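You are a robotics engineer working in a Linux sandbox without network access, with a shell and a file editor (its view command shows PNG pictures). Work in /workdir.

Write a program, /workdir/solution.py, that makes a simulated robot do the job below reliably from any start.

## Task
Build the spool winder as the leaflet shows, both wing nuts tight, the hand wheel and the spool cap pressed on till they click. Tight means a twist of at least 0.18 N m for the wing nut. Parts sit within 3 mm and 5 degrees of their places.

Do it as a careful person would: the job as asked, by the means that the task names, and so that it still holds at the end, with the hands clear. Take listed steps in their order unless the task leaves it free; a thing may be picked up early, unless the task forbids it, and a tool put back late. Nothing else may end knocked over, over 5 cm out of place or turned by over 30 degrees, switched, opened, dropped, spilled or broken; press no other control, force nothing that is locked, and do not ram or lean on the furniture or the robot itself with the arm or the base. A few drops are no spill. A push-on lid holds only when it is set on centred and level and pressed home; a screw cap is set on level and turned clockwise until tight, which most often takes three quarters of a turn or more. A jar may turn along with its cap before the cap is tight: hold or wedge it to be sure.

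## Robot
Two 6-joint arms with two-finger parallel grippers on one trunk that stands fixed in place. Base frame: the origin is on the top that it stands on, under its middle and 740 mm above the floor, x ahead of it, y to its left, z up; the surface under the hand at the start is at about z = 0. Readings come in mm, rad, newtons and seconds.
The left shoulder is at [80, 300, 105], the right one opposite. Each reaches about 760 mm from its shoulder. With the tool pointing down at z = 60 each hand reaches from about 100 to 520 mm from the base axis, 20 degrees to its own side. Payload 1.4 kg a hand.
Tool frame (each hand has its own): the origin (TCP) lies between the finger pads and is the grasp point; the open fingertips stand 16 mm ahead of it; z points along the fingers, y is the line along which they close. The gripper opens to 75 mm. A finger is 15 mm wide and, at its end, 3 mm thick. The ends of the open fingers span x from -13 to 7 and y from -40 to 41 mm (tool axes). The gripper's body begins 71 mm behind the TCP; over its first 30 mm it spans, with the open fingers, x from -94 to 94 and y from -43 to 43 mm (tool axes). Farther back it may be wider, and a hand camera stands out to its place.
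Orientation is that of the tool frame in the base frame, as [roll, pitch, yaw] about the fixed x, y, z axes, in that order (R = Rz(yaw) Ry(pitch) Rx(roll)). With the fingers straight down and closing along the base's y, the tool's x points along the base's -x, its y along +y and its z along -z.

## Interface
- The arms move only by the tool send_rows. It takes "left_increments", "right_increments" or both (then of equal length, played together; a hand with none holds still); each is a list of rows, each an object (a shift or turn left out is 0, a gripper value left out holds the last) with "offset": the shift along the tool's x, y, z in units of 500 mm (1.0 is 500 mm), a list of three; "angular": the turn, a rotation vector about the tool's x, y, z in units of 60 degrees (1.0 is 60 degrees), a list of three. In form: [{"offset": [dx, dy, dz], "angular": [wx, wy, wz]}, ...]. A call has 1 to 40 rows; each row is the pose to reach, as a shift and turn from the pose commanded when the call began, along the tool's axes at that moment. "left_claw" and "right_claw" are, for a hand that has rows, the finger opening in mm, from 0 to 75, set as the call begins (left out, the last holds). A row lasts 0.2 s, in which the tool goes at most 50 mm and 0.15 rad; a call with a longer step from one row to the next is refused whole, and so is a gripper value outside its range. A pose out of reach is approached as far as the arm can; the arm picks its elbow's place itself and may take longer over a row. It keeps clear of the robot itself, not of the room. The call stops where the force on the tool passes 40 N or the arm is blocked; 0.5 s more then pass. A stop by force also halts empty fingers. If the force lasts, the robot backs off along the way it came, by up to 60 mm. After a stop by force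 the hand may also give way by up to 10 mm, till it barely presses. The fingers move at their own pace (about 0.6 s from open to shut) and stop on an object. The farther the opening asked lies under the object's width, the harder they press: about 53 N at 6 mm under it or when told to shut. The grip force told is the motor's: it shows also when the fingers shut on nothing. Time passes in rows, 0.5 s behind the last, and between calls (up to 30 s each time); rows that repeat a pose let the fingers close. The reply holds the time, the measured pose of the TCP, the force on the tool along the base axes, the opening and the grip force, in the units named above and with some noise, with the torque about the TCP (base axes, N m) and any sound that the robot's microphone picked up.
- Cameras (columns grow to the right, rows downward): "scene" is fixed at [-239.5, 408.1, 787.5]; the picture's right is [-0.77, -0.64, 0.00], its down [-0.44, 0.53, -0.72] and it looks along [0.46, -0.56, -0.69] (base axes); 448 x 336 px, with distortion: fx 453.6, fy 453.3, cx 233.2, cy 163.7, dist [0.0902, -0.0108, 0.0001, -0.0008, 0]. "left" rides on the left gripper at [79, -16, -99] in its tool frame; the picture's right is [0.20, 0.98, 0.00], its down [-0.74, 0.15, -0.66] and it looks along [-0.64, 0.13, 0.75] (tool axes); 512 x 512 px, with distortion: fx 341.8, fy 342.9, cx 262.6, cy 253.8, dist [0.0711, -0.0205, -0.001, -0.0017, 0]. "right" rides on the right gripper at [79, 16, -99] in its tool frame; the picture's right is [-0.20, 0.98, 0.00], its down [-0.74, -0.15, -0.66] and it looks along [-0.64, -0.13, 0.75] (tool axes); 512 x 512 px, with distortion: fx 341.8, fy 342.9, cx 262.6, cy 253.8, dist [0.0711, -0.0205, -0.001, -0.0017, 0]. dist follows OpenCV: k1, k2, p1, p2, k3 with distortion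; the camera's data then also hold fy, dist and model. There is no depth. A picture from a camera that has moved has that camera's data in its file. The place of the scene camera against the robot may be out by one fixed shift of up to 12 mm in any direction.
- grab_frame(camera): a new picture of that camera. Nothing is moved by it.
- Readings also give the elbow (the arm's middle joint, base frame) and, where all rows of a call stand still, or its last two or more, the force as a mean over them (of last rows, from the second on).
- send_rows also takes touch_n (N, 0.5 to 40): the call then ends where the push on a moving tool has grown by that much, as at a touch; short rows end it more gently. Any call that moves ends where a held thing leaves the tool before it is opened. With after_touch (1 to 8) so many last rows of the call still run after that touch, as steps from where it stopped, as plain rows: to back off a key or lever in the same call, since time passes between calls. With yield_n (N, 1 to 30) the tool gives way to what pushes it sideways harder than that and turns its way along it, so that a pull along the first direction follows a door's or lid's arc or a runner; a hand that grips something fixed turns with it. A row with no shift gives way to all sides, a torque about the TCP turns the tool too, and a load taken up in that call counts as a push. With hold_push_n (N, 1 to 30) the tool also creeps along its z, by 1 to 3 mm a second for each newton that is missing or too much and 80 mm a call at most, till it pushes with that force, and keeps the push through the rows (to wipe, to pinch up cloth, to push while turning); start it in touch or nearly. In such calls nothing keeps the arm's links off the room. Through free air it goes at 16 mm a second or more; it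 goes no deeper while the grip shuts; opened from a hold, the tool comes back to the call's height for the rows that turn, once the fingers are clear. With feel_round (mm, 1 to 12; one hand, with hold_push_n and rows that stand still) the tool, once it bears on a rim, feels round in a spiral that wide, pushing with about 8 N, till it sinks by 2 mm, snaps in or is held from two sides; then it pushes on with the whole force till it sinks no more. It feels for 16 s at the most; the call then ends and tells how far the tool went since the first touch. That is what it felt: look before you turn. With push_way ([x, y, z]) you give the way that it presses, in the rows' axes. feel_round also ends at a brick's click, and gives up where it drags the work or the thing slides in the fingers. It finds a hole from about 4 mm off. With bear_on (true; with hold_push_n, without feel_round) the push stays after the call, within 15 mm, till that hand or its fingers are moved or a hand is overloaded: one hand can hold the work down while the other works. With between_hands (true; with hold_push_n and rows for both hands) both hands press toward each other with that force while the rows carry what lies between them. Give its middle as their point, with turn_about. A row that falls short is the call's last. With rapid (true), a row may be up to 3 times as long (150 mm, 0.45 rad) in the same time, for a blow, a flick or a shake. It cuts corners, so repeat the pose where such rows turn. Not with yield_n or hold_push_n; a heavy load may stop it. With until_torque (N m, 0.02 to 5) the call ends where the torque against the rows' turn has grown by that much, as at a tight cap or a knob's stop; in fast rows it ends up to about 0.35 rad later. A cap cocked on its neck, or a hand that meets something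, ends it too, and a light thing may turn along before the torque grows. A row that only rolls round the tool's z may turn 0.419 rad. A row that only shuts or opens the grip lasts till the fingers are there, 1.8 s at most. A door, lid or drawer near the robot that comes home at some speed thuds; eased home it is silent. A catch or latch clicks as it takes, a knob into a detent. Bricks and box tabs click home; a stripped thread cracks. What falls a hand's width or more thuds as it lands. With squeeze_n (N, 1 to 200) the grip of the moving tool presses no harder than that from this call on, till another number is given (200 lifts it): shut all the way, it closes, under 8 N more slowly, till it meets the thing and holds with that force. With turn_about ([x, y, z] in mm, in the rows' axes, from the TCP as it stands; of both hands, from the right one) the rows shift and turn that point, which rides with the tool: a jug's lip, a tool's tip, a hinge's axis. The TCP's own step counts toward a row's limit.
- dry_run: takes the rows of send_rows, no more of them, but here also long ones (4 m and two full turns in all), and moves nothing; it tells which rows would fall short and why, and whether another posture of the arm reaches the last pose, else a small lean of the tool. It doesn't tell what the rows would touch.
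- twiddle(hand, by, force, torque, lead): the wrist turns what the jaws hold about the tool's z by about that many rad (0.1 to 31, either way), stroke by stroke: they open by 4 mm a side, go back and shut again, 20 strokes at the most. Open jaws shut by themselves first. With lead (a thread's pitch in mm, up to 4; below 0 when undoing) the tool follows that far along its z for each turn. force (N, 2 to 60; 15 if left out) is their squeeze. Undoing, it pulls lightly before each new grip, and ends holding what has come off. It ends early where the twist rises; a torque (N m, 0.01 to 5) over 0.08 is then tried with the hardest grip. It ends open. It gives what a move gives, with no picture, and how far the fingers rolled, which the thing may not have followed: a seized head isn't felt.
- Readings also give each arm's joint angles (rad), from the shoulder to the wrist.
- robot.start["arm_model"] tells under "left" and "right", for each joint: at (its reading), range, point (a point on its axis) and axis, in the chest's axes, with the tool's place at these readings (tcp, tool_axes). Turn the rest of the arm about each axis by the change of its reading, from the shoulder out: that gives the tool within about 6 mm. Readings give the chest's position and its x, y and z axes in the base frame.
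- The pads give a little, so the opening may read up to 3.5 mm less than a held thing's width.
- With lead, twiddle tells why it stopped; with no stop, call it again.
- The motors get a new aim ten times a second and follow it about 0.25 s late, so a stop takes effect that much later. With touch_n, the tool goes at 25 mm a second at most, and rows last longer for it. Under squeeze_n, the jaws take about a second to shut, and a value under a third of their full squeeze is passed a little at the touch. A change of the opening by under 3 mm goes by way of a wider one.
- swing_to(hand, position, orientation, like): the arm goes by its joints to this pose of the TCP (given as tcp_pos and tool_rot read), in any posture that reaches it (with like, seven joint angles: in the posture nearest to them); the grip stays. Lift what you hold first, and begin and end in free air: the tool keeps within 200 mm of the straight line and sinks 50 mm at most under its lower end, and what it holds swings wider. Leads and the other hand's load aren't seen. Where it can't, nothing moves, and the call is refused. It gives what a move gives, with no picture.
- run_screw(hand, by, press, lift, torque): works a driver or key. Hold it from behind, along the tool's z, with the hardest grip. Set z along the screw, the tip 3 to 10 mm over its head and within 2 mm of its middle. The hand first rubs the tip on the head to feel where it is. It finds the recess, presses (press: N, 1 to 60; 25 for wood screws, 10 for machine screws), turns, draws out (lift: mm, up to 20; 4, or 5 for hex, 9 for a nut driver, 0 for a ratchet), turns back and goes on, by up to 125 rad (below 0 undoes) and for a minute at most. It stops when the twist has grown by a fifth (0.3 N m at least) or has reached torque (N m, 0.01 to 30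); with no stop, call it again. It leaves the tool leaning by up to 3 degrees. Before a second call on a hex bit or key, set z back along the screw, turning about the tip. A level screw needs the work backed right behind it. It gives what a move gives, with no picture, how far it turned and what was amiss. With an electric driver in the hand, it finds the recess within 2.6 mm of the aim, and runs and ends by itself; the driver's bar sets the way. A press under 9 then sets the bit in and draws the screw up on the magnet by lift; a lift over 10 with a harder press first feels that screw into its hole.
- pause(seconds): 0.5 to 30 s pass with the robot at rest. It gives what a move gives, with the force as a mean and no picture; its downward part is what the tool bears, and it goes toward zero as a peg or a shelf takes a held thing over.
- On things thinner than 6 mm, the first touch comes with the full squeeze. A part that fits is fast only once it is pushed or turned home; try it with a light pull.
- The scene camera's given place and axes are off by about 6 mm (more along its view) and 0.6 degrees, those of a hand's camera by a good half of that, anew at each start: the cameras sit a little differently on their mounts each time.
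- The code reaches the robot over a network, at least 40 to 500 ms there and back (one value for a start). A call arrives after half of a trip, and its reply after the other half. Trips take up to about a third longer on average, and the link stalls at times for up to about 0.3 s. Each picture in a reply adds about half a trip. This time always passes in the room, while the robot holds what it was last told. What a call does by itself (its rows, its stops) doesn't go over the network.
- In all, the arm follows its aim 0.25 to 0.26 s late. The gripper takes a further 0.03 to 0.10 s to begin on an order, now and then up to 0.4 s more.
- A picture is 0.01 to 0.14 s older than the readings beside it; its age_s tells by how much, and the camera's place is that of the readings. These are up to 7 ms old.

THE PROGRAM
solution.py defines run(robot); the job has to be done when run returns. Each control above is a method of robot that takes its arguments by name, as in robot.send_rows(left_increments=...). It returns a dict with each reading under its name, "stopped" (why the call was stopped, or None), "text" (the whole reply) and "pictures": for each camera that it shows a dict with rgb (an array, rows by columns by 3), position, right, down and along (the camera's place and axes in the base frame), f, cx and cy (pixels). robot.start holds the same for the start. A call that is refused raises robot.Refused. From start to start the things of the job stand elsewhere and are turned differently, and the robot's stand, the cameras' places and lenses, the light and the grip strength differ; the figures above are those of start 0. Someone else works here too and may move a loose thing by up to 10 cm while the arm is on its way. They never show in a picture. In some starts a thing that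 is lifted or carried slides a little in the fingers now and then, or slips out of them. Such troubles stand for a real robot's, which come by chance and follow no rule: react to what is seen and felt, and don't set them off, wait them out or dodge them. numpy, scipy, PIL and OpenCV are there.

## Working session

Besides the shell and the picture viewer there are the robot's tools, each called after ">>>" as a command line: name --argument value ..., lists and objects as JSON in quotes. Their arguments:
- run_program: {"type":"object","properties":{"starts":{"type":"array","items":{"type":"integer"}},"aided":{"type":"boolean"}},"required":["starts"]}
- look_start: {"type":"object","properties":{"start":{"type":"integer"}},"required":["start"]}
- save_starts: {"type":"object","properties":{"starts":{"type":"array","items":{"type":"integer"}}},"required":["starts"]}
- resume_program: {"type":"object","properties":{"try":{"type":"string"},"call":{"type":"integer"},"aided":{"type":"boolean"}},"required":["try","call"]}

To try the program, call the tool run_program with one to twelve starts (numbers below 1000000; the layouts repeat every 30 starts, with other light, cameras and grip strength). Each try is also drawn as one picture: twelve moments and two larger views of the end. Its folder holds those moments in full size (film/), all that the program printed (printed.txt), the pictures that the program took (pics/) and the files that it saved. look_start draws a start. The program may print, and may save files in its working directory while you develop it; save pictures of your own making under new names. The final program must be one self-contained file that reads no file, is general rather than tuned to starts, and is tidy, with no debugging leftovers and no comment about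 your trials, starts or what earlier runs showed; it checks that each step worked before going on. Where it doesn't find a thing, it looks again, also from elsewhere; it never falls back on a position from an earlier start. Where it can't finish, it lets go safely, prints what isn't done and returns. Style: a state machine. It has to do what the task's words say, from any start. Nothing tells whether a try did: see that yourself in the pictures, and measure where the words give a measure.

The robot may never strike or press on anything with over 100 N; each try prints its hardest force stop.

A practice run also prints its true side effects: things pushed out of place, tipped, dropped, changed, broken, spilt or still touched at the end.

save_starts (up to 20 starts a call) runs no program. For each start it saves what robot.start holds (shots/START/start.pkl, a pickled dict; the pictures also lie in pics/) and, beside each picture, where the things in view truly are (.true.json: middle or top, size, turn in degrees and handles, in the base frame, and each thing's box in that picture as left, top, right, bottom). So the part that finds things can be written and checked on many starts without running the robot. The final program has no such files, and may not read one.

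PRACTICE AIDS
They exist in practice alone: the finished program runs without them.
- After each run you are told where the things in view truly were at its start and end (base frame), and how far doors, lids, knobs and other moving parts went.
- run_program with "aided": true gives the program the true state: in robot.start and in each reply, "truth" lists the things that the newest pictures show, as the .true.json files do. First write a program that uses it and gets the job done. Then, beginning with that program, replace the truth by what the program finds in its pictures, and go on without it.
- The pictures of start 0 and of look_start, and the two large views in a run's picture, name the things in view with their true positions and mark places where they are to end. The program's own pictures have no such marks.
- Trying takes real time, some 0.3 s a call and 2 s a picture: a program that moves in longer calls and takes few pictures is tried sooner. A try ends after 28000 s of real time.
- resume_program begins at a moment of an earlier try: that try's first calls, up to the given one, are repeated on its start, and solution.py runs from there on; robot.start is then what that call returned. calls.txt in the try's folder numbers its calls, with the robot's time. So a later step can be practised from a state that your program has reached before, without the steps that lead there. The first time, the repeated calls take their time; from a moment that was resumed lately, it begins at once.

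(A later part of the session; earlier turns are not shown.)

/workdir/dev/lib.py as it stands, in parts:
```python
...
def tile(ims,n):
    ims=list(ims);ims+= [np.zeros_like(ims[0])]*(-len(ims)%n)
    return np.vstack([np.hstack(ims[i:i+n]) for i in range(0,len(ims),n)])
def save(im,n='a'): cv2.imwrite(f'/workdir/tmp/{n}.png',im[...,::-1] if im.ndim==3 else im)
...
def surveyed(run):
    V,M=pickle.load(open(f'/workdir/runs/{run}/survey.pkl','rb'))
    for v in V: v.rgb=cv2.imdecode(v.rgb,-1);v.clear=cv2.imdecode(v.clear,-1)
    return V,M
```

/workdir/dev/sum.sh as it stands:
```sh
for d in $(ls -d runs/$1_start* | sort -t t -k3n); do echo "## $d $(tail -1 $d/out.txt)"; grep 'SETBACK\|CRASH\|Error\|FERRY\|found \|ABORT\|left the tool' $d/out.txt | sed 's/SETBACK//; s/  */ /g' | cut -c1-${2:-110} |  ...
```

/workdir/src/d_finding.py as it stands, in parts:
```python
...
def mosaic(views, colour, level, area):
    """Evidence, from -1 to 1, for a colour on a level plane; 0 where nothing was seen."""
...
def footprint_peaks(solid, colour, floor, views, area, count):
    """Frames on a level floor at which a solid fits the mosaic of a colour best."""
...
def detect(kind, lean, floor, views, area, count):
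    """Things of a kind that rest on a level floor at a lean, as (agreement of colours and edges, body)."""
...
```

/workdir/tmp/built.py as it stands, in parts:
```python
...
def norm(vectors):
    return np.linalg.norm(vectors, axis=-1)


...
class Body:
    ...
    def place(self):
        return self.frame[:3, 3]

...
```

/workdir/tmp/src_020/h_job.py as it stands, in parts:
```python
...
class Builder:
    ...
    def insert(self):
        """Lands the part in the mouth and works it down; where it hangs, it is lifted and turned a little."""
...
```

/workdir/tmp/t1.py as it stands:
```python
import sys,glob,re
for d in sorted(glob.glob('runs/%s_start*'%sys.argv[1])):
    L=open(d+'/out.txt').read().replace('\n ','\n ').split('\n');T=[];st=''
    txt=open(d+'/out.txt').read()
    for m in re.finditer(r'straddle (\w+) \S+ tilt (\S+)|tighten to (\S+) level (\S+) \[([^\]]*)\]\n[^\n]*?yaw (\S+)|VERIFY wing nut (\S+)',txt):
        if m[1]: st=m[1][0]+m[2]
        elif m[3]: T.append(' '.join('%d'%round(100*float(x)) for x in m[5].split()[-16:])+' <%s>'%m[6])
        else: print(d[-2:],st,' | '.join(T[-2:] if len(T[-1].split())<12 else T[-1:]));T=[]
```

View /workdir/tmp/a.png

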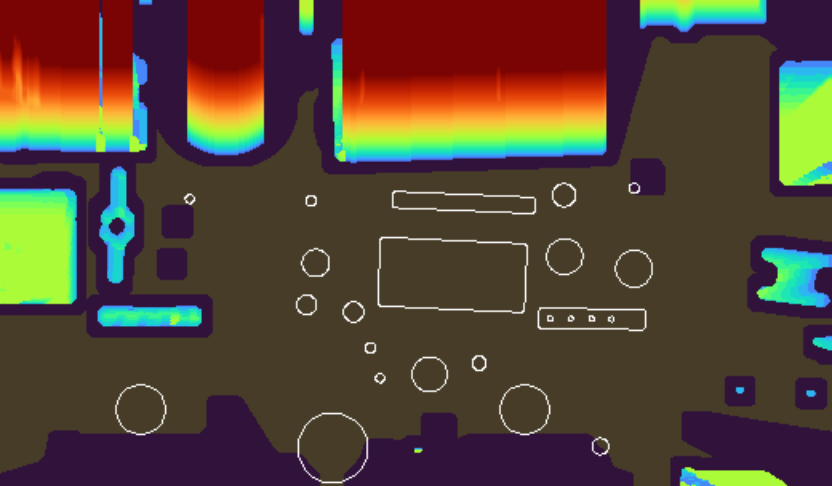

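>>> run_program --starts '[60,61,62,63,65,66,68,69,73,55,56,59]' --aided true

```text
start 60: the program ran to its end; ended at 1523 s after 817 calls; force stops 0; side effects: none; picture: runs/036_start60/film.png
truly, at the start (base frame, mm): winder base middle [348.0, -108.0, 23.0], turned -88.0 degrees; steel axle middle [255.0, -291.0, 21.0], turned -90.0 degrees; steel axle middle [255.0, -323.0, 21.0], turned -90.0 degrees; crank gear middle [166.0, 103.0, 18.0], turned 139.0 degrees; large idler gear middle [158.0, -46.0, 8.0], turned -79.0 degrees; spindle gear middle [266.0, 78.0, 33.0], turned 154.0 degrees; winder pillar middle [224.0, -83.0, 8.0], turned 45.0 degrees; winder pillar middle [422.0, 224.0, 8.0], turned -81.0 degrees; winder bridge middle [458.0, -188.0, 4.0], turned -80.0 degrees; spool collar middle [162.0, -457.0, 4.0], turned 126.0 degrees; empty sample spool middle [170.0, -282.0, 13.0], turned 92.0 degrees; guide post middle [227.0, -144.0, 32.0], turned 21.0 degrees; guide roller middle [395.0, -380.0, 7.0], turned 172.0 degrees; wing nut middle [422.0, 63.0, 8.0], turned -149.0 degrees; wing nut middle [414.0, 111.0, 8.0], turned -40.0 degrees; hand wheel middle [362.0, -307.0, 21.0], turned -43.0 degrees
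truly, at the end (base frame, mm): winder base middle [345.0, -109.0, 23.0], turned -89.0 degrees; crank gear middle [363.0, -54.0, 32.0], turned 90.0 degrees; large idler gear middle [363.0, -127.0, 22.0], turned -94.0 degrees; winder bridge middle [363.0, -110.0, 34.0], turned -89.0 degrees; empty sample spool middle [364.0, -162.0, 59.0], turned 93.0 degrees; guide post middle [307.0, -110.0, 36.0], turned 12.0 degrees; guide roller middle [307.0, -110.0, 58.0], turned -141.0 degrees; wing nut middle [362.0, -9.0, 46.0], turned -120.0 degrees; wing nut middle [365.0, -209.0, 46.0], turned 36.0 degrees; hand wheel middle [363.0, -54.0, 61.0], turned 1.0 degrees; spool cap middle [364.0, -162.0, 79.0], turned -49.0 degrees; hex spacer middle [140.0, -585.0, 5.0], turned -39.0 degrees; axle holder middle [253.0, -356.0, 7.0], turned -90.0 degrees; hex spacer middle [135.0, -695.0, 5.0], turned -56.0 degrees; hot end middle [206.0, -708.0, 11.0], turned -20.0 degrees; hot end mount middle [315.0, -670.0, 13.0], turned -97.0 degrees
approach: the pillar is not where it was
The winder is built.
left 0

start 61: the program ran to its end; ended at 1562 s after 783 calls; force stops 0; side effects: none; picture: runs/036_start61/film.png
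truly, at the start (base frame, mm): winder base middle [302.0, -26.0, 23.0], turned -90.0 degrees; crank gear middle [310.0, 288.0, 18.0], turned 152.0 degrees; small idler gear middle [431.0, 132.0, 8.0], turned 40.0 degrees; large idler gear middle [284.0, 152.0, 8.0], turned -83.0 degrees; spindle gear middle [78.0, 148.0, 33.0], turned -100.0 degrees; winder pillar middle [198.0, 11.0, 8.0], turned 8.0 degrees; winder pillar middle [208.0, 96.0, 8.0], turned -120.0 degrees; winder bridge middle [449.0, -28.0, 4.0], turned -81.0 degrees; spool collar middle [408.0, -226.0, 4.0], turned -8.0 degrees; empty sample spool middle [354.0, -314.0, 13.0], turned -73.0 degrees; guide post middle [341.0, -186.0, 32.0], turned 97.0 degrees; guide roller middle [150.0, -222.0, 7.0], turned 125.0 degrees; wing nut middle [410.0, 305.0, 8.0], turned 49.0 degrees; hand wheel middle [463.0, -294.0, 21.0], turned 85.0 degrees; spool cap middle [181.0, -286.0, 7.0], turned -156.0 degrees; fluted nut middle [400.0, 390.0, 6.0], turned -90.0 degrees
truly, at the end (base frame, mm): winder base middle [302.0, -26.0, 23.0], turned -92.0 degrees; steel axle middle [321.0, -11.0, 21.0], turned -81.0 degrees; crank gear middle [322.0, 29.0, 32.0], turned 108.0 degrees; small idler gear middle [320.0, -11.0, 22.0], turned -13.0 degrees; large idler gear middle [319.0, -45.0, 22.0], turned -119.0 degrees; spindle gear middle [318.0, -79.0, 47.0], turned -120.0 degrees; winder pillar middle [323.0, 73.0, 22.0], turned 6.0 degrees; winder bridge middle [320.0, -27.0, 34.0], turned -92.0 degrees; spool collar middle [318.0, -79.0, 42.0], turned 49.0 degrees; empty sample spool middle [318.0, -79.0, 59.0], turned -31.0 degrees; guide post middle [264.0, -25.0, 36.0], turned 140.0 degrees; guide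 roller middle [264.0, -25.0, 58.0], turned -177.0 degrees; wing nut middle [323.0, 73.0, 46.0], turned -19.0 degrees; wing nut middle [317.0, -127.0, 46.0], turned -119.0 degrees; hand wheel middle [322.0, 29.0, 61.0], turned 108.0 degrees; spool cap middle [318.0, -79.0, 79.0], turned -83.0 degrees
work_down: the axle does not go down
work_down: the large idler does not go down
The winder is built.
left 0

start 62: the program ran to its end; ended at 1678 s after 808 calls; force stops 0; side effects: none; picture: runs/036_start62/film.png
truly, at the start (base frame, mm): winder base middle [354.0, -228.0, 23.0], turned -85.0 degrees; steel axle middle [255.0, -391.0, 21.0], turned -90.0 degrees; steel axle middle [255.0, -487.0, 21.0], turned -90.0 degrees; crank gear middle [311.0, -16.0, 18.0], turned -168.0 degrees; small idler gear middle [248.0, -124.0, 8.0], turned 114.0 degrees; large idler gear middle [161.0, -235.0, 8.0], turned -78.0 degrees; spindle gear middle [193.0, -10.0, 33.0], turned 37.0 degrees; winder pillar middle [388.0, 17.0, 8.0], turned 76.0 degrees; winder pillar middle [411.0, 87.0, 8.0], turned 29.0 degrees; winder bridge middle [459.0, -249.0, 4.0], turned -86.0 degrees; spool collar middle [478.0, -542.0, 4.0], turned -64.0 degrees; empty sample spool middle [422.0, -420.0, 13.0], turned -98.0 degrees; guide post middle [196.0, -451.0, 32.0], turned -21.0 degrees; guide roller middle [421.0, -503.0, 7.0], turned -109.0 degrees; wing nut middle [454.0, -76.0, 8.0], turned 157.0 degrees; wing nut middle [340.0, 153.0, 8.0], turned 141.0 degrees
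truly, at the end (base frame, mm): winder base middle [352.0, -228.0, 23.0], turned -86.0 degrees; crank gear middle [366.0, -171.0, 32.0], turned 167.0 degrees; small idler gear middle [369.0, -211.0, 22.0], turned 149.0 degrees; large idler gear middle [371.0, -245.0, 22.0], turned -7.0 degrees; winder pillar middle [363.0, -127.0, 22.0], turned 99.0 degrees; winder bridge middle [369.0, -226.0, 34.0], turned -86.0 degrees; empty sample spool middle [372.0, -279.0, 59.0], turned -79.0 degrees; guide post middle [314.0, -230.0, 36.0], turned 43.0 degrees; guide roller middle [314.0, -230.0, 58.0], turned -60.0 degrees; wing nut middle [364.0, -127.0, 46.0], turned -151.0 degrees; wing nut middle [376.0, -326.0, 46.0], turned 12.0 degrees; hand wheel middle [366.0, -171.0, 61.0], turned -103.0 degrees; spool cap middle [373.0, -279.0, 79.0], turned -40.0 degrees; axle holder middle [254.0, -456.0, 7.0], turned -90.0 degrees; hex spacer middle [140.0, -685.0, 5.0], turned -39.0 degrees; terminal block middle [255.0, 299.0, 17.0], turned -90.0 degrees
work_down: the pillar does not go down
The winder is built.
left 0

start 63: the program ran to its end; ended at 1427 s after 771 calls; force stops 0; side effects: none; picture: runs/036_start63/film.png
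truly, at the start (base frame, mm): winder base middle [315.0, -222.0, 23.0], turned -88.0 degrees; steel axle middle [247.0, -476.0, 21.0], turned -86.0 degrees; steel axle middle [250.0, -508.0, 21.0], turned -86.0 degrees; crank gear middle [325.0, 21.0, 18.0], turned 29.0 degrees; small idler gear middle [211.0, -228.0, 8.0], turned 95.0 degrees; large idler gear middle [415.0, -22.0, 8.0], turned 78.0 degrees; spindle gear middle [101.0, 106.0, 33.0], turned 55.0 degrees; winder pillar middle [163.0, -193.0, 8.0], turned 112.0 degrees; winder pillar middle [144.0, -46.0, 8.0], turned -170.0 degrees; winder bridge middle [431.0, -210.0, 4.0], turned -89.0 degrees; spool collar middle [503.0, -520.0, 4.0], turned -141.0 degrees; empty sample spool middle [206.0, -320.0, 13.0], turned -95.0 degrees; guide roller middle [318.0, -431.0, 7.0], turned -177.0 degrees; wing nut middle [83.0, -7.0, 8.0], turned 15.0 degrees; wing nut middle [347.0, 127.0, 8.0], turned 180.0 degrees; hand wheel middle [152.0, -418.0, 21.0], turned -41.0 degrees
truly, at the end (base frame, mm): winder base middle [314.0, -221.0, 23.0], turned -89.0 degrees; crank gear middle [331.0, -165.0, 32.0], turned 13.0 degrees; small idler gear middle [332.0, -205.0, 22.0], turned 174.0 degrees; large idler gear middle [332.0, -239.0, 22.0], turned 93.0 degrees; spindle gear middle [333.0, -273.0, 47.0], turned -51.0 degrees; winder pillar middle [334.0, -321.0, 22.0], turned 98.0 degrees; winder bridge middle [332.0, -220.0, 34.0], turned -89.0 degrees; empty sample spool middle [333.0, -273.0, 59.0], turned -49.0 degrees; guide post middle [276.0, -222.0, 36.0], turned 130.0 degrees; guide roller middle [276.0, -222.0, 58.0], turned -131.0 degrees; wing nut middle [334.0, -321.0, 46.0], turned 6.0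 degrees; wing nut middle [330.0, -121.0, 46.0], turned 50.0 degrees; hand wheel middle [331.0, -165.0, 61.0], turned 13.0 degrees; spool cap middle [333.0, -273.0, 79.0], turned 151.0 degrees; axle holder middle [246.0, -474.0, 7.0], turned -85.0 degrees; hex spacer middle [140.0, -685.0, 5.0], turned -39.0 degrees
pick: the fingers came down on something
The winder is built.
left 0

start 65: the program ran to its end; ended at 1570 s after 820 calls; force stops 0; side effects: none; picture: runs/036_start65/film.png
truly, at the start (base frame, mm): winder base middle [345.0, -34.0, 23.0], turned -88.0 degrees; crank gear middle [404.0, 166.0, 18.0], turned 41.0 degrees; small idler gear middle [185.0, -26.0, 8.0], turned 97.0 degrees; large idler gear middle [201.0, -106.0, 8.0], turned 52.0 degrees; spindle gear middle [327.0, 288.0, 33.0], turned -119.0 degrees; winder pillar middle [374.0, 270.0, 8.0], turned -104.0 degrees; winder bridge middle [470.0, -50.0, 4.0], turned -84.0 degrees; spool collar middle [169.0, -248.0, 4.0], turned -157.0 degrees; empty sample spool middle [345.0, -344.0, 13.0], turned -142.0 degrees; guide post middle [442.0, -301.0, 32.0], turned -115.0 degrees; guide roller middle [504.0, -338.0, 7.0], turned 66.0 degrees; wing nut middle [142.0, 136.0, 8.0], turned 74.0 degrees; wing nut middle [214.0, 231.0, 8.0], turned -7.0 degrees; hand wheel middle [122.0, -152.0, 21.0], turned -95.0 degrees; spool cap middle [466.0, -393.0, 7.0], turned -111.0 degrees; fluted nut middle [400.0, 340.0, 6.0], turned -90.0 degrees
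truly, at the end (base frame, mm): winder base middle [344.0, -33.0, 23.0], turned -90.0 degrees; steel axle middle [362.0, -17.0, 21.0], turned -56.0 degrees; crank gear middle [362.0, 23.0, 32.0], turned 10.0 degrees; small idler gear middle [362.0, -17.0, 22.0], turned 123.0 degrees; large idler gear middle [362.0, -51.0, 22.0], turned 77.0 degrees; spindle gear middle [362.0, -85.0, 47.0], turned -164.0 degrees; winder pillar middle [362.0, 67.0, 22.0], turned -98.0 degrees; winder bridge middle [362.0, -33.0, 34.0], turned -90.0 degrees; spool collar middle [362.0, -85.0, 42.0], turned -82.0 degrees; wing nut middle [362.0, -133.0, 46.0], turned 39.0 degrees; wing nut middle [362.0, 67.0, 46.0], turned -43.0 degrees; hex spacer middle [140.0, -535.0, 5.0], turned -39.0 degrees; round spacer middle [115.0, -590.0, 5.0], turned -73.0 degrees; hex spacer middle [135.0, -645.0, 5.0], turned -56.0 degrees; parts holder middle [255.0, 385.0, 7.0], turned -90.0 degrees; hot end middle [206.0, -658.0, 11.0], turned -20.0 degrees
The winder is built.
left 0

start 66: the program ran to its end; ended at 1528 s after 802 calls; force stops 0; side effects: none; picture: runs/036_start66/film.png
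truly, at the start (base frame, mm): winder base middle [341.0, -338.0, 23.0], turned -84.0 degrees; steel axle middle [274.0, -520.0, 21.0], turned -92.0 degrees; steel axle middle [273.0, -552.0, 21.0], turned -92.0 degrees; steel axle middle [272.0, -584.0, 21.0], turned -92.0 degrees; steel axle middle [271.0, -616.0, 21.0], turned -92.0 degrees; crank gear middle [338.0, -87.0, 18.0], turned 67.0 degrees; small idler gear middle [238.0, -191.0, 8.0], turned 14.0 degrees; large idler gear middle [190.0, -38.0, 8.0], turned 93.0 degrees; spindle gear middle [417.0, -118.0, 33.0], turned -17.0 degrees; winder pillar middle [246.0, -264.0, 8.0], turned -125.0 degrees; winder bridge middle [474.0, -380.0, 4.0], turned -87.0 degrees; spool collar middle [475.0, -610.0, 4.0], turned 31.0 degrees; empty sample spool middle [91.0, -466.0, 13.0], turned 62.0 degrees; guide post middle [373.0, -672.0, 32.0], turned 91.0 degrees; guide roller middle [211.0, -355.0, 7.0], turned 47.0 degrees; wing nut middle [467.0, -185.0, 8.0], turned -90.0 degrees
truly, at the end (base frame, mm): winder base middle [341.0, -337.0, 23.0], turned -85.0 degrees; steel axle middle [363.0, -388.0, 21.0], turned -74.0 degrees; steel axle middle [361.0, -354.0, 21.0], turned -53.0 degrees; steel axle middle [358.0, -320.0, 21.0], turned -37.0 degrees; crank gear middle [354.0, -280.0, 32.0], turned 30.0 degrees; small idler gear middle [358.0, -320.0, 22.0], turned -76.0 degrees; large idler gear middle [361.0, -354.0, 22.0], turned -31.0 degrees; winder pillar middle [368.0, -436.0, 22.0], turned -150.0 degrees; winder bridge middle [359.0, -336.0, 34.0], turned -86.0 degrees; empty sample spool middle [363.0, -388.0, 59.0], turned 157.0 degrees; guide roller middle [303.0, -340.0, 58.0], turned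 97.0 degrees; wing nut middle [367.0, -436.0, 46.0], turned 179.0 degrees; spool cap middle [363.0, -388.0, 79.0], turned 69.0 degrees; axis driver middle [260.0, 500.0, 11.0], turned -82.0 degrees; extruder driver middle [255.0, 555.0, 11.0], turned 82.0 degrees; axle holder middle [272.0, -582.0, 7.0], turned -92.0 degrees
approach: the large idler is not where it was
The winder is built.
left 0

start 68: the program ran to its end; ended at 1561 s after 866 calls; force stops 0; side effects: none; picture: runs/036_start68/film.png
truly, at the start (base frame, mm): winder base middle [339.0, -31.0, 23.0], turned -89.0 degrees; steel axle middle [392.0, -196.0, 21.0], turned -117.0 degrees; steel axle middle [378.0, -225.0, 21.0], turned -117.0 degrees; steel axle middle [363.0, -254.0, 21.0], turned -117.0 degrees; steel axle middle [349.0, -282.0, 21.0], turned -117.0 degrees; crank gear middle [110.0, 39.0, 18.0], turned -65.0 degrees; small idler gear middle [137.0, -87.0, 8.0], turned -32.0 degrees; large idler gear middle [400.0, 206.0, 8.0], turned 16.0 degrees; spindle gear middle [237.0, -7.0, 33.0], turned -163.0 degrees; winder pillar middle [134.0, 146.0, 8.0], turned 71.0 degrees; winder pillar middle [318.0, 283.0, 8.0], turned 131.0 degrees; winder bridge middle [457.0, -29.0, 4.0], turned -100.0 degrees; spool collar middle [267.0, -324.0, 4.0], turned -132.0 degrees; empty sample spool middle [476.0, -365.0, 13.0], turned 169.0 degrees; guide post middle [260.0, -240.0, 32.0], turned -136.0 degrees; guide roller middle [191.0, -109.0, 7.0], turned -48.0 degrees
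truly, at the end (base frame, mm): winder base middle [336.0, -31.0, 23.0], turned -92.0 degrees; steel axle middle [355.0, -15.0, 21.0], turned -90.0 degrees; crank gear middle [356.0, 24.0, 32.0], turned -34.0 degrees; small idler gear middle [354.0, -16.0, 22.0], turned -33.0 degrees; large idler gear middle [354.0, -50.0, 22.0], turned -31.0 degrees; spindle gear middle [353.0, -83.0, 47.0], turned 167.0 degrees; winder pillar middle [351.0, -131.0, 22.0], turned 54.0 degrees; winder pillar middle [357.0, 69.0, 22.0], turned 70.0 degrees; winder bridge middle [354.0, -31.0, 34.0], turned -91.0 degrees; spool collar middle [352.0, -83.0, 42.0], turned -59.0 degrees; empty sample spool middle [352.0, -83.0, 59.0], turned -133.0 degrees; wing nut middle [357.0, 69.0, 46.0], turned -23.0 degrees; wing nut middle [352.0, -131.0, 46.0], turned -129.0 degrees; spool cap middle [353.0, -83.0, 79.0], turned 110.0 degrees; hex spacer middle [140.0, -485.0, 5.0], turned -39.0 degrees; round spacer middle [115.0, -540.0, 5.0], turned -73.0 degrees
work_down: the axle does not go down
work_down: the axle does not go down
work_down: the pillar does not go down
carry: stopped in row 9 (left hand): the held thing left the tool; the commanded pose is now the measured one
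The winder is built.
left 0

start 69: the program ran to its end; ended at 1934 s after 967 calls; force stops 0; side effects: none; picture: runs/036_start69/film.png
truly, at the start (base frame, mm): winder base middle [330.0, -138.0, 23.0], turned -92.0 degrees; steel axle middle [153.0, -319.0, 21.0], turned -52.0 degrees; steel axle middle [173.0, -344.0, 21.0], turned -52.0 degrees; steel axle middle [192.0, -369.0, 21.0], turned -52.0 degrees; steel axle middle [212.0, -395.0, 21.0], turned -52.0 degrees; small idler gear middle [236.0, -126.0, 8.0], turned -101.0 degrees; large idler gear middle [327.0, 130.0, 8.0], turned 81.0 degrees; spindle gear middle [343.0, 201.0, 33.0], turned -58.0 degrees; winder pillar middle [345.0, 254.0, 8.0], turned 118.0 degrees; winder bridge middle [425.0, -52.0, 4.0], turned 86.0 degrees; spool collar middle [515.0, -455.0, 4.0], turned -44.0 degrees; empty sample spool middle [169.0, -209.0, 13.0], turned -88.0 degrees; guide post middle [512.0, -363.0, 32.0], turned 28.0 degrees; guide roller middle [386.0, -435.0, 7.0], turned 73.0 degrees; wing nut middle [414.0, 95.0, 8.0], turned -175.0 degrees; wing nut middle [417.0, 171.0, 8.0], turned -123.0 degrees
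truly, at the end (base frame, mm): winder base middle [318.0, -128.0, 23.0], turned -100.0 degrees; winder pillar middle [317.0, -230.0, 22.0], turned 18.0 degrees; winder bridge middle [335.0, -131.0, 34.0], turned -100.0 degrees; wing nut middle [318.0, -230.0, 46.0], turned 22.0 degrees; hex spacer middle [140.0, -585.0, 5.0], turned -39.0 degrees; axle holder middle [192.0, -370.0, 7.0], turned -52.0 degrees; hex spacer middle [135.0, -695.0, 5.0], turned -56.0 degrees; hot end middle [206.0, -708.0, 11.0], turned -20.0 degrees; control board middle [363.0, 550.0, 31.0], turned -90.0 degrees; hot end mount middle [315.0, -670.0, 13.0], turned -97.0 degrees; fluted nut middle [335.0, 300.0, 6.0], turned -90.0 degrees; fan bracket middle [395.0, 385.0, 7.0], turned -2.0 degrees; fluted nut middle [400.0, 290.0, 6.0], turned -90.0 degrees; carriage plate middle [255.0, -860.0, 20.0], turned -90.0 degrees
The winder is built.
left 0

start 73: the program ran to its end; ended at 1728 s after 853 calls; force stops 0; side effects: none; picture: runs/036_start73/film.png
truly, at the start (base frame, mm): winder base middle [237.0, -24.0, 23.0], turned -166.0 degrees; crank gear middle [362.0, 118.0, 18.0], turned -72.0 degrees; small idler gear middle [427.0, 211.0, 8.0], turned -30.0 degrees; large idler gear middle [293.0, 206.0, 8.0], turned 103.0 degrees; spindle gear middle [126.0, 182.0, 33.0], turned 89.0 degrees; winder pillar middle [392.0, 326.0, 8.0], turned -116.0 degrees; winder pillar middle [453.0, 16.0, 8.0], turned 2.0 degrees; winder bridge middle [408.0, -59.0, 4.0], turned 91.0 degrees; spool collar middle [114.0, -164.0, 4.0], turned -135.0 degrees; empty sample spool middle [436.0, -340.0, 13.0], turned 152.0 degrees; guide post middle [475.0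, -101.0, 32.0], turned 145.0 degrees; guide roller middle [298.0, -306.0, 7.0], turned 109.0 degrees; wing nut middle [273.0, 130.0, 8.0], turned -21.0 degrees; wing nut middle [132.0, 101.0, 8.0], turned 141.0 degrees; hand wheel middle [432.0, -233.0, 21.0], turned -153.0 degrees; spool cap middle [604.0, -278.0, 7.0], turned 65.0 degrees
truly, at the end (base frame, mm): winder base middle [236.0, -25.0, 23.0], turned -167.0 degrees; steel axle middle [256.0, -39.0, 21.0], turned -62.0 degrees; steel axle middle [223.0, -46.0, 21.0], turned -34.0 degrees; crank gear middle [295.0, -29.0, 32.0], turned -104.0 degrees; small idler gear middle [256.0, -39.0, 22.0], turned -13.0 degrees; large idler gear middle [223.0, -46.0, 22.0], turned 111.0 degrees; spindle gear middle [190.0, -54.0, 47.0], turned 40.0 degrees; winder pillar middle [338.0, -19.0, 22.0], turned -133.0 degrees; winder bridge middle [240.0, -42.0, 34.0], turned -167.0 degrees; spool collar middle [190.0, -54.0, 42.0], turned -152.0 degrees; empty sample spool middle [190.0, -53.0, 59.0], turned -151.0 degrees; guide post middle [228.0, 12.0, 36.0], turned 180.0 degrees; guide roller middle [227.0, 12.0, 58.0], turned 167.0 degrees; wing nut middle [338.0, -19.0, 46.0], turned -38.0 degrees; wing nut middle [143.0, -65.0, 46.0], turned 90.0 degrees; hand wheel middle [295.0, -29.0, 61.0], turned -104.0 degrees
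The winder is built.
left 0

start 55: the program ran to its end; ended at 2020 s after 925 calls; force stops 0; side effects: none; picture: runs/036_start55/film.png
truly, at the start (base frame, mm): winder base middle [271.0, -187.0, 23.0], turned -93.0 degrees; steel axle middle [203.0, -340.0, 21.0], turned -91.0 degrees; steel axle middle [202.0, -372.0, 21.0], turned -91.0 degrees; steel axle middle [202.0, -404.0, 21.0], turned -91.0 degrees; crank gear middle [116.0, -152.0, 18.0], turned -16.0 degrees; small idler gear middle [213.0, -32.0, 8.0], turned -179.0 degrees; large idler gear middle [290.0, 27.0, 8.0], turned 12.0 degrees; spindle gear middle [224.0, 42.0, 33.0], turned -64.0 degrees; winder pillar middle [157.0, -59.0, 8.0], turned -107.0 degrees; winder pillar middle [387.0, 35.0, 8.0], turned -12.0 degrees; winder bridge middle [383.0, -205.0, 4.0], turned -92.0 degrees; spool collar middle [395.0, -362.0, 4.0], turned -146.0 degrees; empty sample spool middle [280.0, -471.0, 13.0], turned -102.0 degrees; guide post middle [406.0, -472.0, 32.0], turned -107.0 degrees; guide roller middle [133.0, -229.0, 7.0], turned -33.0 degrees; wing nut middle [109.0, -74.0, 8.0], turned -126.0 degrees
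truly, at the end (base frame, mm): winder base middle [269.0, -187.0, 23.0], turned -93.0 degrees; crank gear middle [289.0, -132.0, 32.0], turned -32.0 degrees; small idler gear middle [287.0, -172.0, 22.0], turned -170.0 degrees; large idler gear middle [286.0, -206.0, 22.0], turned 10.0 degrees; spindle gear middle [284.0, -240.0, 47.0], turned -100.0 degrees; winder bridge middle [286.0, -188.0, 34.0], turned -93.0 degrees; empty sample spool middle [284.0, -241.0, 59.0], turned -44.0 degrees; guide post middle [231.0, -185.0, 36.0], turned -55.0 degrees; guide roller middle [231.0, -185.0, 58.0], turned -96.0 degrees; wing nut middle [282.0, -288.0, 46.0], turned -158.0 degrees; wing nut middle [291.0, -88.0, 46.0], turned 124.0 degrees; hand wheel middle [289.0, -132.0, 61.0], turned -123.0 degrees; spool cap middle [284.0, -240.0, 79.0], turned 51.0 degrees; axle holder middle [201.0, -405.0, 7.0], turned -90.0 degrees; hex spacer middle [90.0, -635.0, 5.0], turned -39.0 degrees; round spacer middle [65.0, -690.0, 5.0], turned -73.0 degrees
The winder is built.
left 0

start 56: the program ran to its end; ended at 1406 s after 801 calls; force stops 0; side effects: none; picture: runs/036_start56/film.png
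truly, at the start (base frame, mm): winder base middle [211.0, -334.0, 23.0], turned -91.0 degrees; crank gear middle [277.0, -132.0, 18.0], turned 19.0 degrees; small idler gear middle [411.0, -61.0, 8.0], turned 174.0 degrees; large idler gear middle [348.0, -433.0, 8.0], turned -10.0 degrees; spindle gear middle [333.0, -295.0, 33.0], turned 32.0 degrees; winder pillar middle [313.0, 19.0, 8.0], turned -115.0 degrees; winder pillar middle [309.0, -66.0, 8.0], turned 164.0 degrees; winder bridge middle [458.0, -351.0, 4.0], turned -97.0 degrees; spool collar middle [530.0, -642.0, 4.0], turned -48.0 degrees; empty sample spool middle [356.0, -601.0, 13.0], turned 11.0 degrees; guide post middle [395.0, -349.0, 32.0], turned 35.0 degrees; guide roller middle [191.0, -480.0, 7.0], turned 175.0 degrees; wing nut middle [166.0, -29.0, 8.0], turned -38.0 degrees; wing nut middle [399.0, -200.0, 8.0], turned 100.0 degrees; hand wheel middle [97.0, -467.0, 21.0], turned 36.0 degrees; spool cap middle [429.0, -528.0, 7.0], turned -46.0 degrees
truly, at the end (base frame, mm): winder base middle [211.0, -331.0, 23.0], turned -92.0 degrees; crank gear middle [231.0, -275.0, 32.0], turned -39.0 degrees; large idler gear middle [228.0, -350.0, 22.0], turned -59.0 degrees; winder pillar middle [224.0, -431.0, 22.0], turned 154.0 degrees; winder bridge middle [228.0, -331.0, 34.0], turned -92.0 degrees; empty sample spool middle [227.0, -383.0, 59.0], turned 23.0 degrees; guide roller middle [172.0, -329.0, 58.0], turned 172.0 degrees; wing nut middle [232.0, -232.0, 46.0], turned -141.0 degrees; wing nut middle [225.0, -432.0, 46.0], turned -25.0 degrees; hand wheel middle [231.0, -275.0, 61.0], turned -129.0 degrees; spool cap middle [227.0, -383.0, 79.0], turned -33.0 degrees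; axle holder middle [253.0, -573.0, 7.0], turned -92.0 degrees; board fan middle [410.0, 510.0, 5.0], turned -80.0 degrees; hex spacer middle [140.0, -785.0, 5.0], turned -39.0 degrees; control board middle [363.0, 350.0, 31.0], turned -90.0 degrees; terminal block middle [255.0, 199.0, 17.0], turned -90.0 degrees
The winder is built.
left 0

start 59: the program ran to its end; ended at 1424 s after 759 calls; force stops 0; side effects: none; picture: runs/036_start59/film.png
truly, at the start (base frame, mm): winder base middle [343.0, -118.0, 23.0], turned -92.0 degrees; steel axle middle [254.0, -280.0, 21.0], turned -85.0 degrees; steel axle middle [256.0, -312.0, 21.0], turned -85.0 degrees; steel axle middle [259.0, -344.0, 21.0], turned -85.0 degrees; steel axle middle [262.0, -376.0, 21.0], turned -85.0 degrees; crank gear middle [406.0, 61.0, 18.0], turned 138.0 degrees; small idler gear middle [198.0, -97.0, 8.0], turned 154.0 degrees; large idler gear middle [183.0, 183.0, 8.0], turned -115.0 degrees; spindle gear middle [242.0, 20.0, 33.0], turned 155.0 degrees; winder pillar middle [221.0, -37.0, 8.0], turned 169.0 degrees; winder pillar middle [113.0, -8.0, 8.0], turned -155.0 degrees; winder bridge middle [443.0, -120.0, 4.0], turned -90.0 degrees; spool collar middle [324.0, -421.0, 4.0], turned 79.0 degrees; empty sample spool middle [200.0, -200.0, 13.0], turned 106.0 degrees; guide post middle [392.0, -378.0, 32.0], turned -147.0 degrees; guide roller middle [157.0, -403.0, 7.0], turned -160.0 degrees
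truly, at the end (base frame, mm): winder base middle [340.0, -116.0, 23.0], turned -93.0 degrees; steel axle middle [357.0, -135.0, 21.0], turned -43.0 degrees; steel axle middle [359.0, -101.0, 21.0], turned -45.0 degrees; crank gear middle [360.0, -61.0, 32.0], turned 120.0 degrees; small idler gear middle [359.0, -101.0, 22.0], turned 171.0 degrees; large idler gear middle [357.0, -135.0, 22.0], turned -162.0 degrees; spindle gear middle [355.0, -169.0, 47.0], turned 122.0 degrees; winder pillar middle [362.0, -17.0, 22.0], turned 167.0 degrees; winder bridge middle [357.0, -116.0, 34.0], turned -93.0 degrees; spool collar middle [355.0, -169.0, 42.0], turned -180.0 degrees; empty sample spool middle [355.0, -169.0, 59.0], turned 118.0 degrees; guide post middle [302.0, -114.0, 36.0], turned -91.0 degrees; guide roller middle [302.0, -114.0, 58.0], turned -118.0 degrees; wing nut middle [353.0, -216.0, 46.0], turned -144.0 degrees; wing nut middle [363.0, -17.0, 46.0], turned -47.0 degrees; hand wheel middle [360.0, -61.0, 61.0], turned 30.0 degrees
The winder is built.
left 0
```

```bash
cd /workdir; cp -r src tmp/src_036; bash dev/sum.sh 036; python3 tmp/t1.py 036 | cut -c1-200; grep -h "slip " runs/036_start69/out.txt | cut -c1-80; grep -n "pick\b" -B12 -A8 runs/036_start63/out.txt | cut -c1-150
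```

```text
## runs/036_start55  925  2020 END todo 0 cpu 228 wall 3325
 640 1349 found wing nut [109.5 -75. 0. ] lean 0 moved [-158.25 111.16 0. ]
## runs/036_start56  801  1406 END todo 0 cpu 98 wall 2438
 631 1122 == collar right [ 529.5 -641. 0. ] lean 0 cost 7.6 tilt 33 33 turn 107 FERRY [ 450. -450.]
## runs/036_start59  759  1424 END todo 0 cpu 121 wall 2513
## runs/036_start60  817  1523 END todo 0 cpu 121 wall 2541
 293 479 == pillar left [423. 224. 0.] lean 0 cost 6.9 tilt 10 10 turn 59 FERRY [300. 50.]
 297 486 approach the pillar is not where it was
 320 523 found pillar [335.5 202.5 0. ] lean 0 moved [-87.5 -21.5 0. ]
 322 544 == pillar left [335.5 202.5 0. ] lean 0 cost 6.9 tilt 10 10 turn 59 FERRY [300. 50.]
 525 964 == wing nut left [415. 111. 0.] lean 0 cost 7.2 tilt 26 26 turn -91 FERRY [450. 0.]
## runs/036_start61  783  1562 END todo 0 cpu 96 wall 2675
 136 214 work_down the axle does not go down
 234 398 work_down the large idler does not go down
## runs/036_start62  808  1678 END todo 0 cpu 94 wall 2811
 309 572 work_down the pillar does not go down
 491 991 == wing nut left [340. 152.5 0. ] lean 0 cost 6.4 tilt 10 10 turn 176 FERRY [350. -50.]
## runs/036_start63  771  1427 END todo 0 cpu 98 wall 2446
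 335 538 pick the fingers came down on something
 473 839 == wing nut left [82. -7. 0.] lean 0 cost 10.3 tilt 46 46 turn 179 FERRY [ 200. -150.]
 479 851 == wing nut left [78.27 -9.7 -0. ] lean 0 cost 14.3 tilt 46 46 turn 179 FERRY [ 200. -150.]
## runs/036_start65  820  1570 END todo 0 cpu 106 wall 2705
 297 501 == pillar left [374. 269. 0.] lean 0 cost 6.9 tilt 10 10 turn 44 FERRY [250. 50.]
## runs/036_start66  802  1528 END todo 0 cpu 112 wall 2608
 221 355 approach the large idler is not where it was
 245 404 found large idler [159.5 41. 0. ] lean 0 moved [-30.5 78.5 0. ]
 712 1362 == spool cap right [ 121.5 -361. 0. ] lean 0 cost 19.0 tilt -17 -17 turn 25 FERRY [ 200. -450.]
## runs/036_start68  866  1561 END todo 0 cpu 163 wall 2611
 112 142 work_down the axle does not go down
 160 218 work_down the axle does not go down
 342 521 work_down the pillar does not go down
 394 609 !! send_rows stopped in row 9 (left hand): the held thing left the tool; the commanded pose is now th
 394 609 carry stopped in row 9 (left hand): the held thing left the tool; the commanded pose is now the measu
 414 642 found wing nut [385.85 142. 0. ] lean 0 moved [21.15 42.15 -0. ]
 556 970 == wing nut left [385.85 142. 0. ] lean 0 cost 6.8 tilt 18 18 turn -91 FERRY [450. 0.]
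## runs/036_start69  967  1933 END todo 0 cpu 130 wall 2946
 242 420 == spindle gear left [344.5 201. 0. ] lean 0 cost 6.0 tilt 10 10 turn 62 FERRY [250. 50.]
 306 556 == pillar left [345. 253.5 0. ] lean 0 cost 6.9 tilt 10 10 turn 47 FERRY [250. 50.]
 517 1049 == wing nut left [418.5 169. 0. ] lean 0 cost 6.9 tilt 10 10 turn 11 FERRY [350. 50.]
 824 1655 found collar [ 513.5 -454.5 0. ] lean 0 moved [ 195.59 -325.91 0. ]
## runs/036_start73  853  1728 END todo 0 cpu 103 wall 2867
 766 1538 == spool cap right [ 603.5 -278.5 0. ] lean 0 cost 9.3 tilt 46 46 turn 122 FERRY [ 450. -200.]
55 r0 1 4 4 4 4 0 0 4 4 1 4 4 -4 0 3 16 <0.08> | 17 30 26 24 30 35 39 <-0.54>
55 r10 0 -1 1 2 6 11 15 15 14 24 26 21 38 35 <-0.10>
56 r0 -4 -1 3 2 0 7 3 3 21 25 20 24 35 32 <-0.16>
56 r-10 0 -1 4 6 10 18 17 19 31 29 40 <-0.00>
59 l10 -3 -2 -3 -4 2 -2 4 10 18 11 29 21 26 25 30 46 <-0.07>
59 r10 -2 2 2 6 5 13 13 17 26 23 21 26 28 34 37 <0.07>
60 r10 1 -3 -2 0 0 4 3 12 14 17 21 30 28 34 39 <0.03>
60 r10 -1 1 -1 -1 6 9 16 13 16 20 31 20 30 34 37 <-0.02>
61 l0 -3 2 -2 1 6 9 22 19 16 25 31 38 <0.17>
61 r10 -1 0 1 10 7 21 20 22 24 27 38 35 <0.04>
62 r0 3 4 7 8 1 -1 0 16 6 15 21 32 33 30 29 38 <0.23>
62 r10 0 3 1 2 6 3 15 14 16 17 22 24 22 32 33 37 <0.13>
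63 r0 1 -3 1 8 7 12 15 10 19 31 34 30 29 34 34 <-0.30>
63 r10 0 -1 0 1 9 8 21 19 24 35 31 36 <0.26>
65 l0 -1 -1 -3 -2 0 2 2 10 12 20 30 31 22 27 33 40 <-0.30>
65 r10 -1 2 -5 4 4 11 12 12 19 21 22 28 28 43 <0.06>
66 r0 2 0 -3 1 0 1 8 9 18 22 19 27 33 39 <-0.30>
66 r10 -5 -3 1 0 -2 0 10 11 21 20 24 35 25 26 43 <-0.12>
68 l0 -5 -3 1 0 1 0 3 5 21 15 22 21 23 36 32 <0.11>
68 r10 -1 -5 -1 0 4 24 30 17 12 27 7 33 41 <0.04>
69 r0 0 0 3 0 4 0 1 1 11 7 16 24 24 27 23 21 <-0.32> | 20 27 43 <-1.33>
69 r10 -1 3 0 9 21 28 26 24 28 31 27 20 25 28 31 41 <0.12>
73 r0 3 -5 0 -2 -4 2 3 0 0 0 5 3 27 27 22 13 <-0.19> | 39 28 <0.08>
73 r10 0 3 2 6 6 19 20 28 30 30 24 12 10 24 29 38 <-0.13>
 489  1005       slip 0.3 twist 0.16 share 0.64 z -1.4
 491  1006       slip 0.3 twist 0.24 share 0.68 z -1.4
 493  1008       slip 0.4 twist 0.24 share 0.76 z -1.4
 495  1009       slip 0.5 twist 0.27 share 0.80 z -1.6
 497  1010       slip 0.5 twist 0.23 share 0.81 z -1.7
 499  1012       slip 0.4 twist 0.21 share 0.79 z -1.9
 508  1031       slip 0.0 twist 0.20 share 0.77 z -2.4
 510  1032       slip 0.3 twist 0.27 share 0.77 z -2.4
 512  1034       slip 1.0 twist 0.43 share 0.77 z -2.2
 651  1382       slip -0.0 twist 0.21 share 0.72 z 0.2
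 653  1383       slip -0.0 twist 0.28 share 0.80 z 0.2
 655  1385       slip -0.0 twist 0.26 share 0.78 z 0.2
 657  1386       slip -0.0 twist 0.24 share 0.77 z 0.2
 659  1388       slip -0.1 twist 0.28 share 0.73 z 0.1
 661  1389       slip -0.2 twist 0.31 share 0.76 z 0.3
 663  1390       slip 0.0 twist 0.27 share 0.73 z 0.2
 665  1392       slip -0.1 twist 0.20 share 0.78 z 0.2
 667  1393       slip -0.1 twist 0.25 share 0.76 z 0.2
 669  1394       slip -0.0 twist 0.28 share 0.79 z 0.1
 671  1396       slip -0.1 twist 0.31 share 0.77 z -0.1
 673  1397       slip -0.1 twist 0.41 share 0.78 z 0.0
212- 321   512    sunk [-0.21  0.47 24.6 ] [0.6, 0.1, 0.5]
213- 322   514    sunk [-1.33 -0.2  17.72] [0.2, -0.3, -0.7]
214- 323   516    sunk [ 0.38  0.16 10.79] [-0.6, -0.8, -0.3]
215- 324   517    sunk [-0.66  0.55  5.95] [-0.2, -0.5, 0.0]
216- 325   519    sunk [ 0.31  0.65 -0.52] [1.5, -0.3, 0.3]
217- 326   521    pressed 4 [-0.18  0.15 -0.88] [-0.9, -0.3, 2.8] False
218- 330   526    base [0.35 0.13 0.44] yaw 0.03 z 0.83 0.63
219- 330   526    on seat [-0.09 -0.33 -0.03] 0.87
220- 330   526       TRUE [-0.41 -0.98  0.  ] yaw 0.0 tilt 0 | mine [-0.09 -0.33 -0.03]
221- 330   526 VERIFY bridge -0.03
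222- 330   526 == wing nut right [346.5 126.    0. ] lean 0 cost 2.3 tilt 18 18 turn -180 
223- 334   534 seen wing nut [1.85 0.65 0.  ] turn 7.0 0.67
224: 335   538 SETBACK pick the fingers came down on something
225- 339   543 == wing nut right [348.35 126.65   0.  ] lean 0 cost 6.8 tilt -10 -10 turn 0 
226- 343   553 seen wing nut [-2.95  0.55  0.  ] turn 7.0 0.83
227- 345   558 closed 12.4 off [ 1.45  0.4  -0.02]
228- 347   564    in hand [-0.3  -0.09  0.05] [-0.   -0.03  0.  ] 0.57
229- 347   564       TRUE [-0.41  0.52 23.1 ] yaw -180.0 tilt 0 | mine [ 0.14  1.17 21.65]
230- 347   564    base [ 0.18 -1.16  0.01] yaw -0.06 z 0.01 0.85
231- 349   567    base [-0.05  0.55  0.12] yaw -0.10 z 0.12 0.88
232- 349   567    miss [0.27 0.63 0.  ] gap 4.56
```

View /workdir/runs/036_start69/film.png

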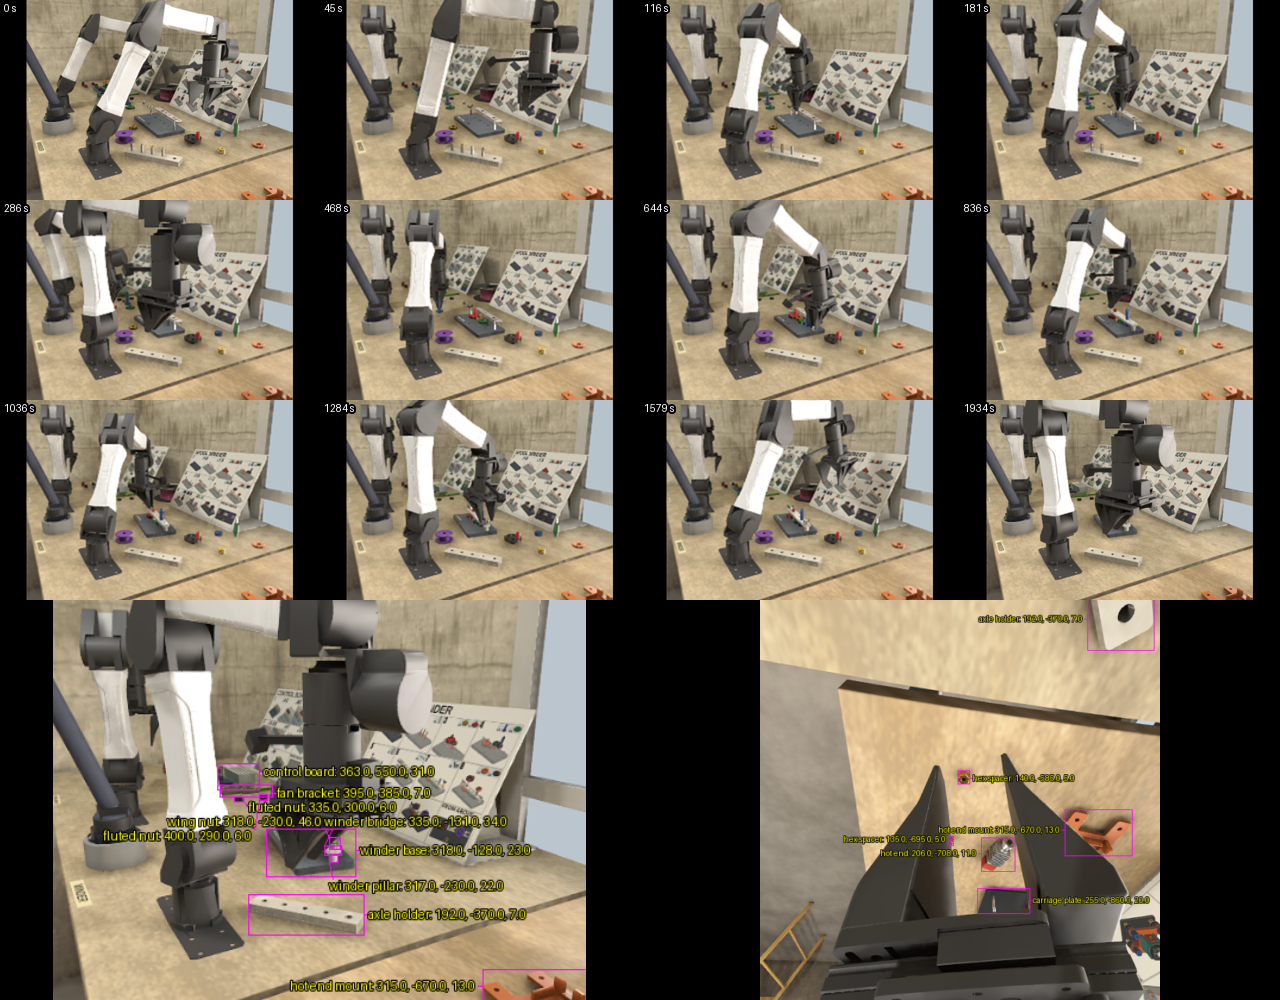

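```bash
cd /workdir; cat > tmp/m1.py <<'EOF'
import sys;sys.path.insert(0,'tmp')
from i1 import *
ims=[]
for run,k,c in (('036_start55',NUT,(109,-74,4)),('036_start69',COLLAR,(515,-455,4))):
    V,M=surveyed(run);c=np.array(c,float)
    P=footprint_peaks(k.solids[0],k.colour,0,V,BENCH_AREA,40)
    print(run,[(i,p[:2,3].round()) for i,p in enumerate(P) if norm(p[:2,3]-c[:2])<15],len(P))
    print(' '.join(str(p[:2,3].round()) for p in P[:20]))
    print([(round(s,2),b.place[:2].round()) for s,b in detect(k,0,0,V,BENCH_AREA,40)])
    ev=mosaic(V,k.colour,5,BENCH_AREA);ims.append(np.uint8((ev[::-1,::-1]+1)*127))
save(tile(ims,2))
EOF
python3 tmp/m1.py
```

```text
036_start55 [(20, array([110., -75.]))] 40
[  62. -692.] [390. 222.] [385.  32.] [ 162. -750.] [195. 358.] [155. -60.] [195. 210.] [465. 295.] [ 412. -702.] [465. 340.] [ -38. -550.] [ 395. -140.] [465. 362.] [215. 210.] [ 90. 265.] [ 388. -310.] [195. 335.] [ 370. -308.] [465. 380.] [ 395. -100.]
[(np.float64(0.38), array([  62., -692.])), (np.float64(0.51), array([389., 224.])), (np.float64(0.22), array([389.,  32.])), (np.float64(0.35), array([ 164., -758.])), (np.float64(0.21), array([194., 354.])), (np.float64(0.22), array([156., -57.])), (np.float64(0.2), array([195., 213.])), (np.float64(0.13), array([469., 295.])), (np.float64(0.2), array([ 418., -704.])), (np.float64(0.14), array([465., 342.])), (np.float64(0.12), array([ 396., -142.])), (np.float64(0.13), array([465., 362.])), (np.float64(0.16), array([207., 208.])), (np.float64(0.13), array([ 89., 264.])), (np.float64(0.1), array([ 384., -310.])), (np.float64(0.13), array([ 374., -310.])), (np.float64(0.13), array([467., 374.])), (np.float64(0.13), array([ 387., -103.])), (np.float64(0.47), array([109., -75.])), (np.float64(0.09), array([ 91., 390.])),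 (np.float64(0.14), array([ 589., -708.])), (np.float64(0.13), array([  91., -390.])), (np.float64(0.12), array([ 380., -138.])), (np.float64(0.13), array([ 463., -421.])), (np.float64(0.09), array([ 192., -485.])), (np.float64(0.14), array([ 89., 344.])), (np.float64(0.12), array([ 386., -100.])), (np.float64(0.18), array([471., 330.])), (np.float64(0.08), array([ 64., 380.])), (np.float64(0.09), array([  88., -206.]))]
036_start69 [(2, array([ 508., -452.]))] 22
[ 340. -710.] [ 320. -660.] [ 508. -452.] [ 340. -680.] [ 278. -702.] [   8. -662.] [258. 330.] [-20. 342.] [ -28. -350.] [   0. -698.] [  15. -632.] [  22. -600.] [ 40. 190.] [  38. -185.] [  -8. -728.] [ 625. -708.] [ 288. -628.] [ 348. -652.] [ 305. -685.] [ 668. -660.]
[]
```

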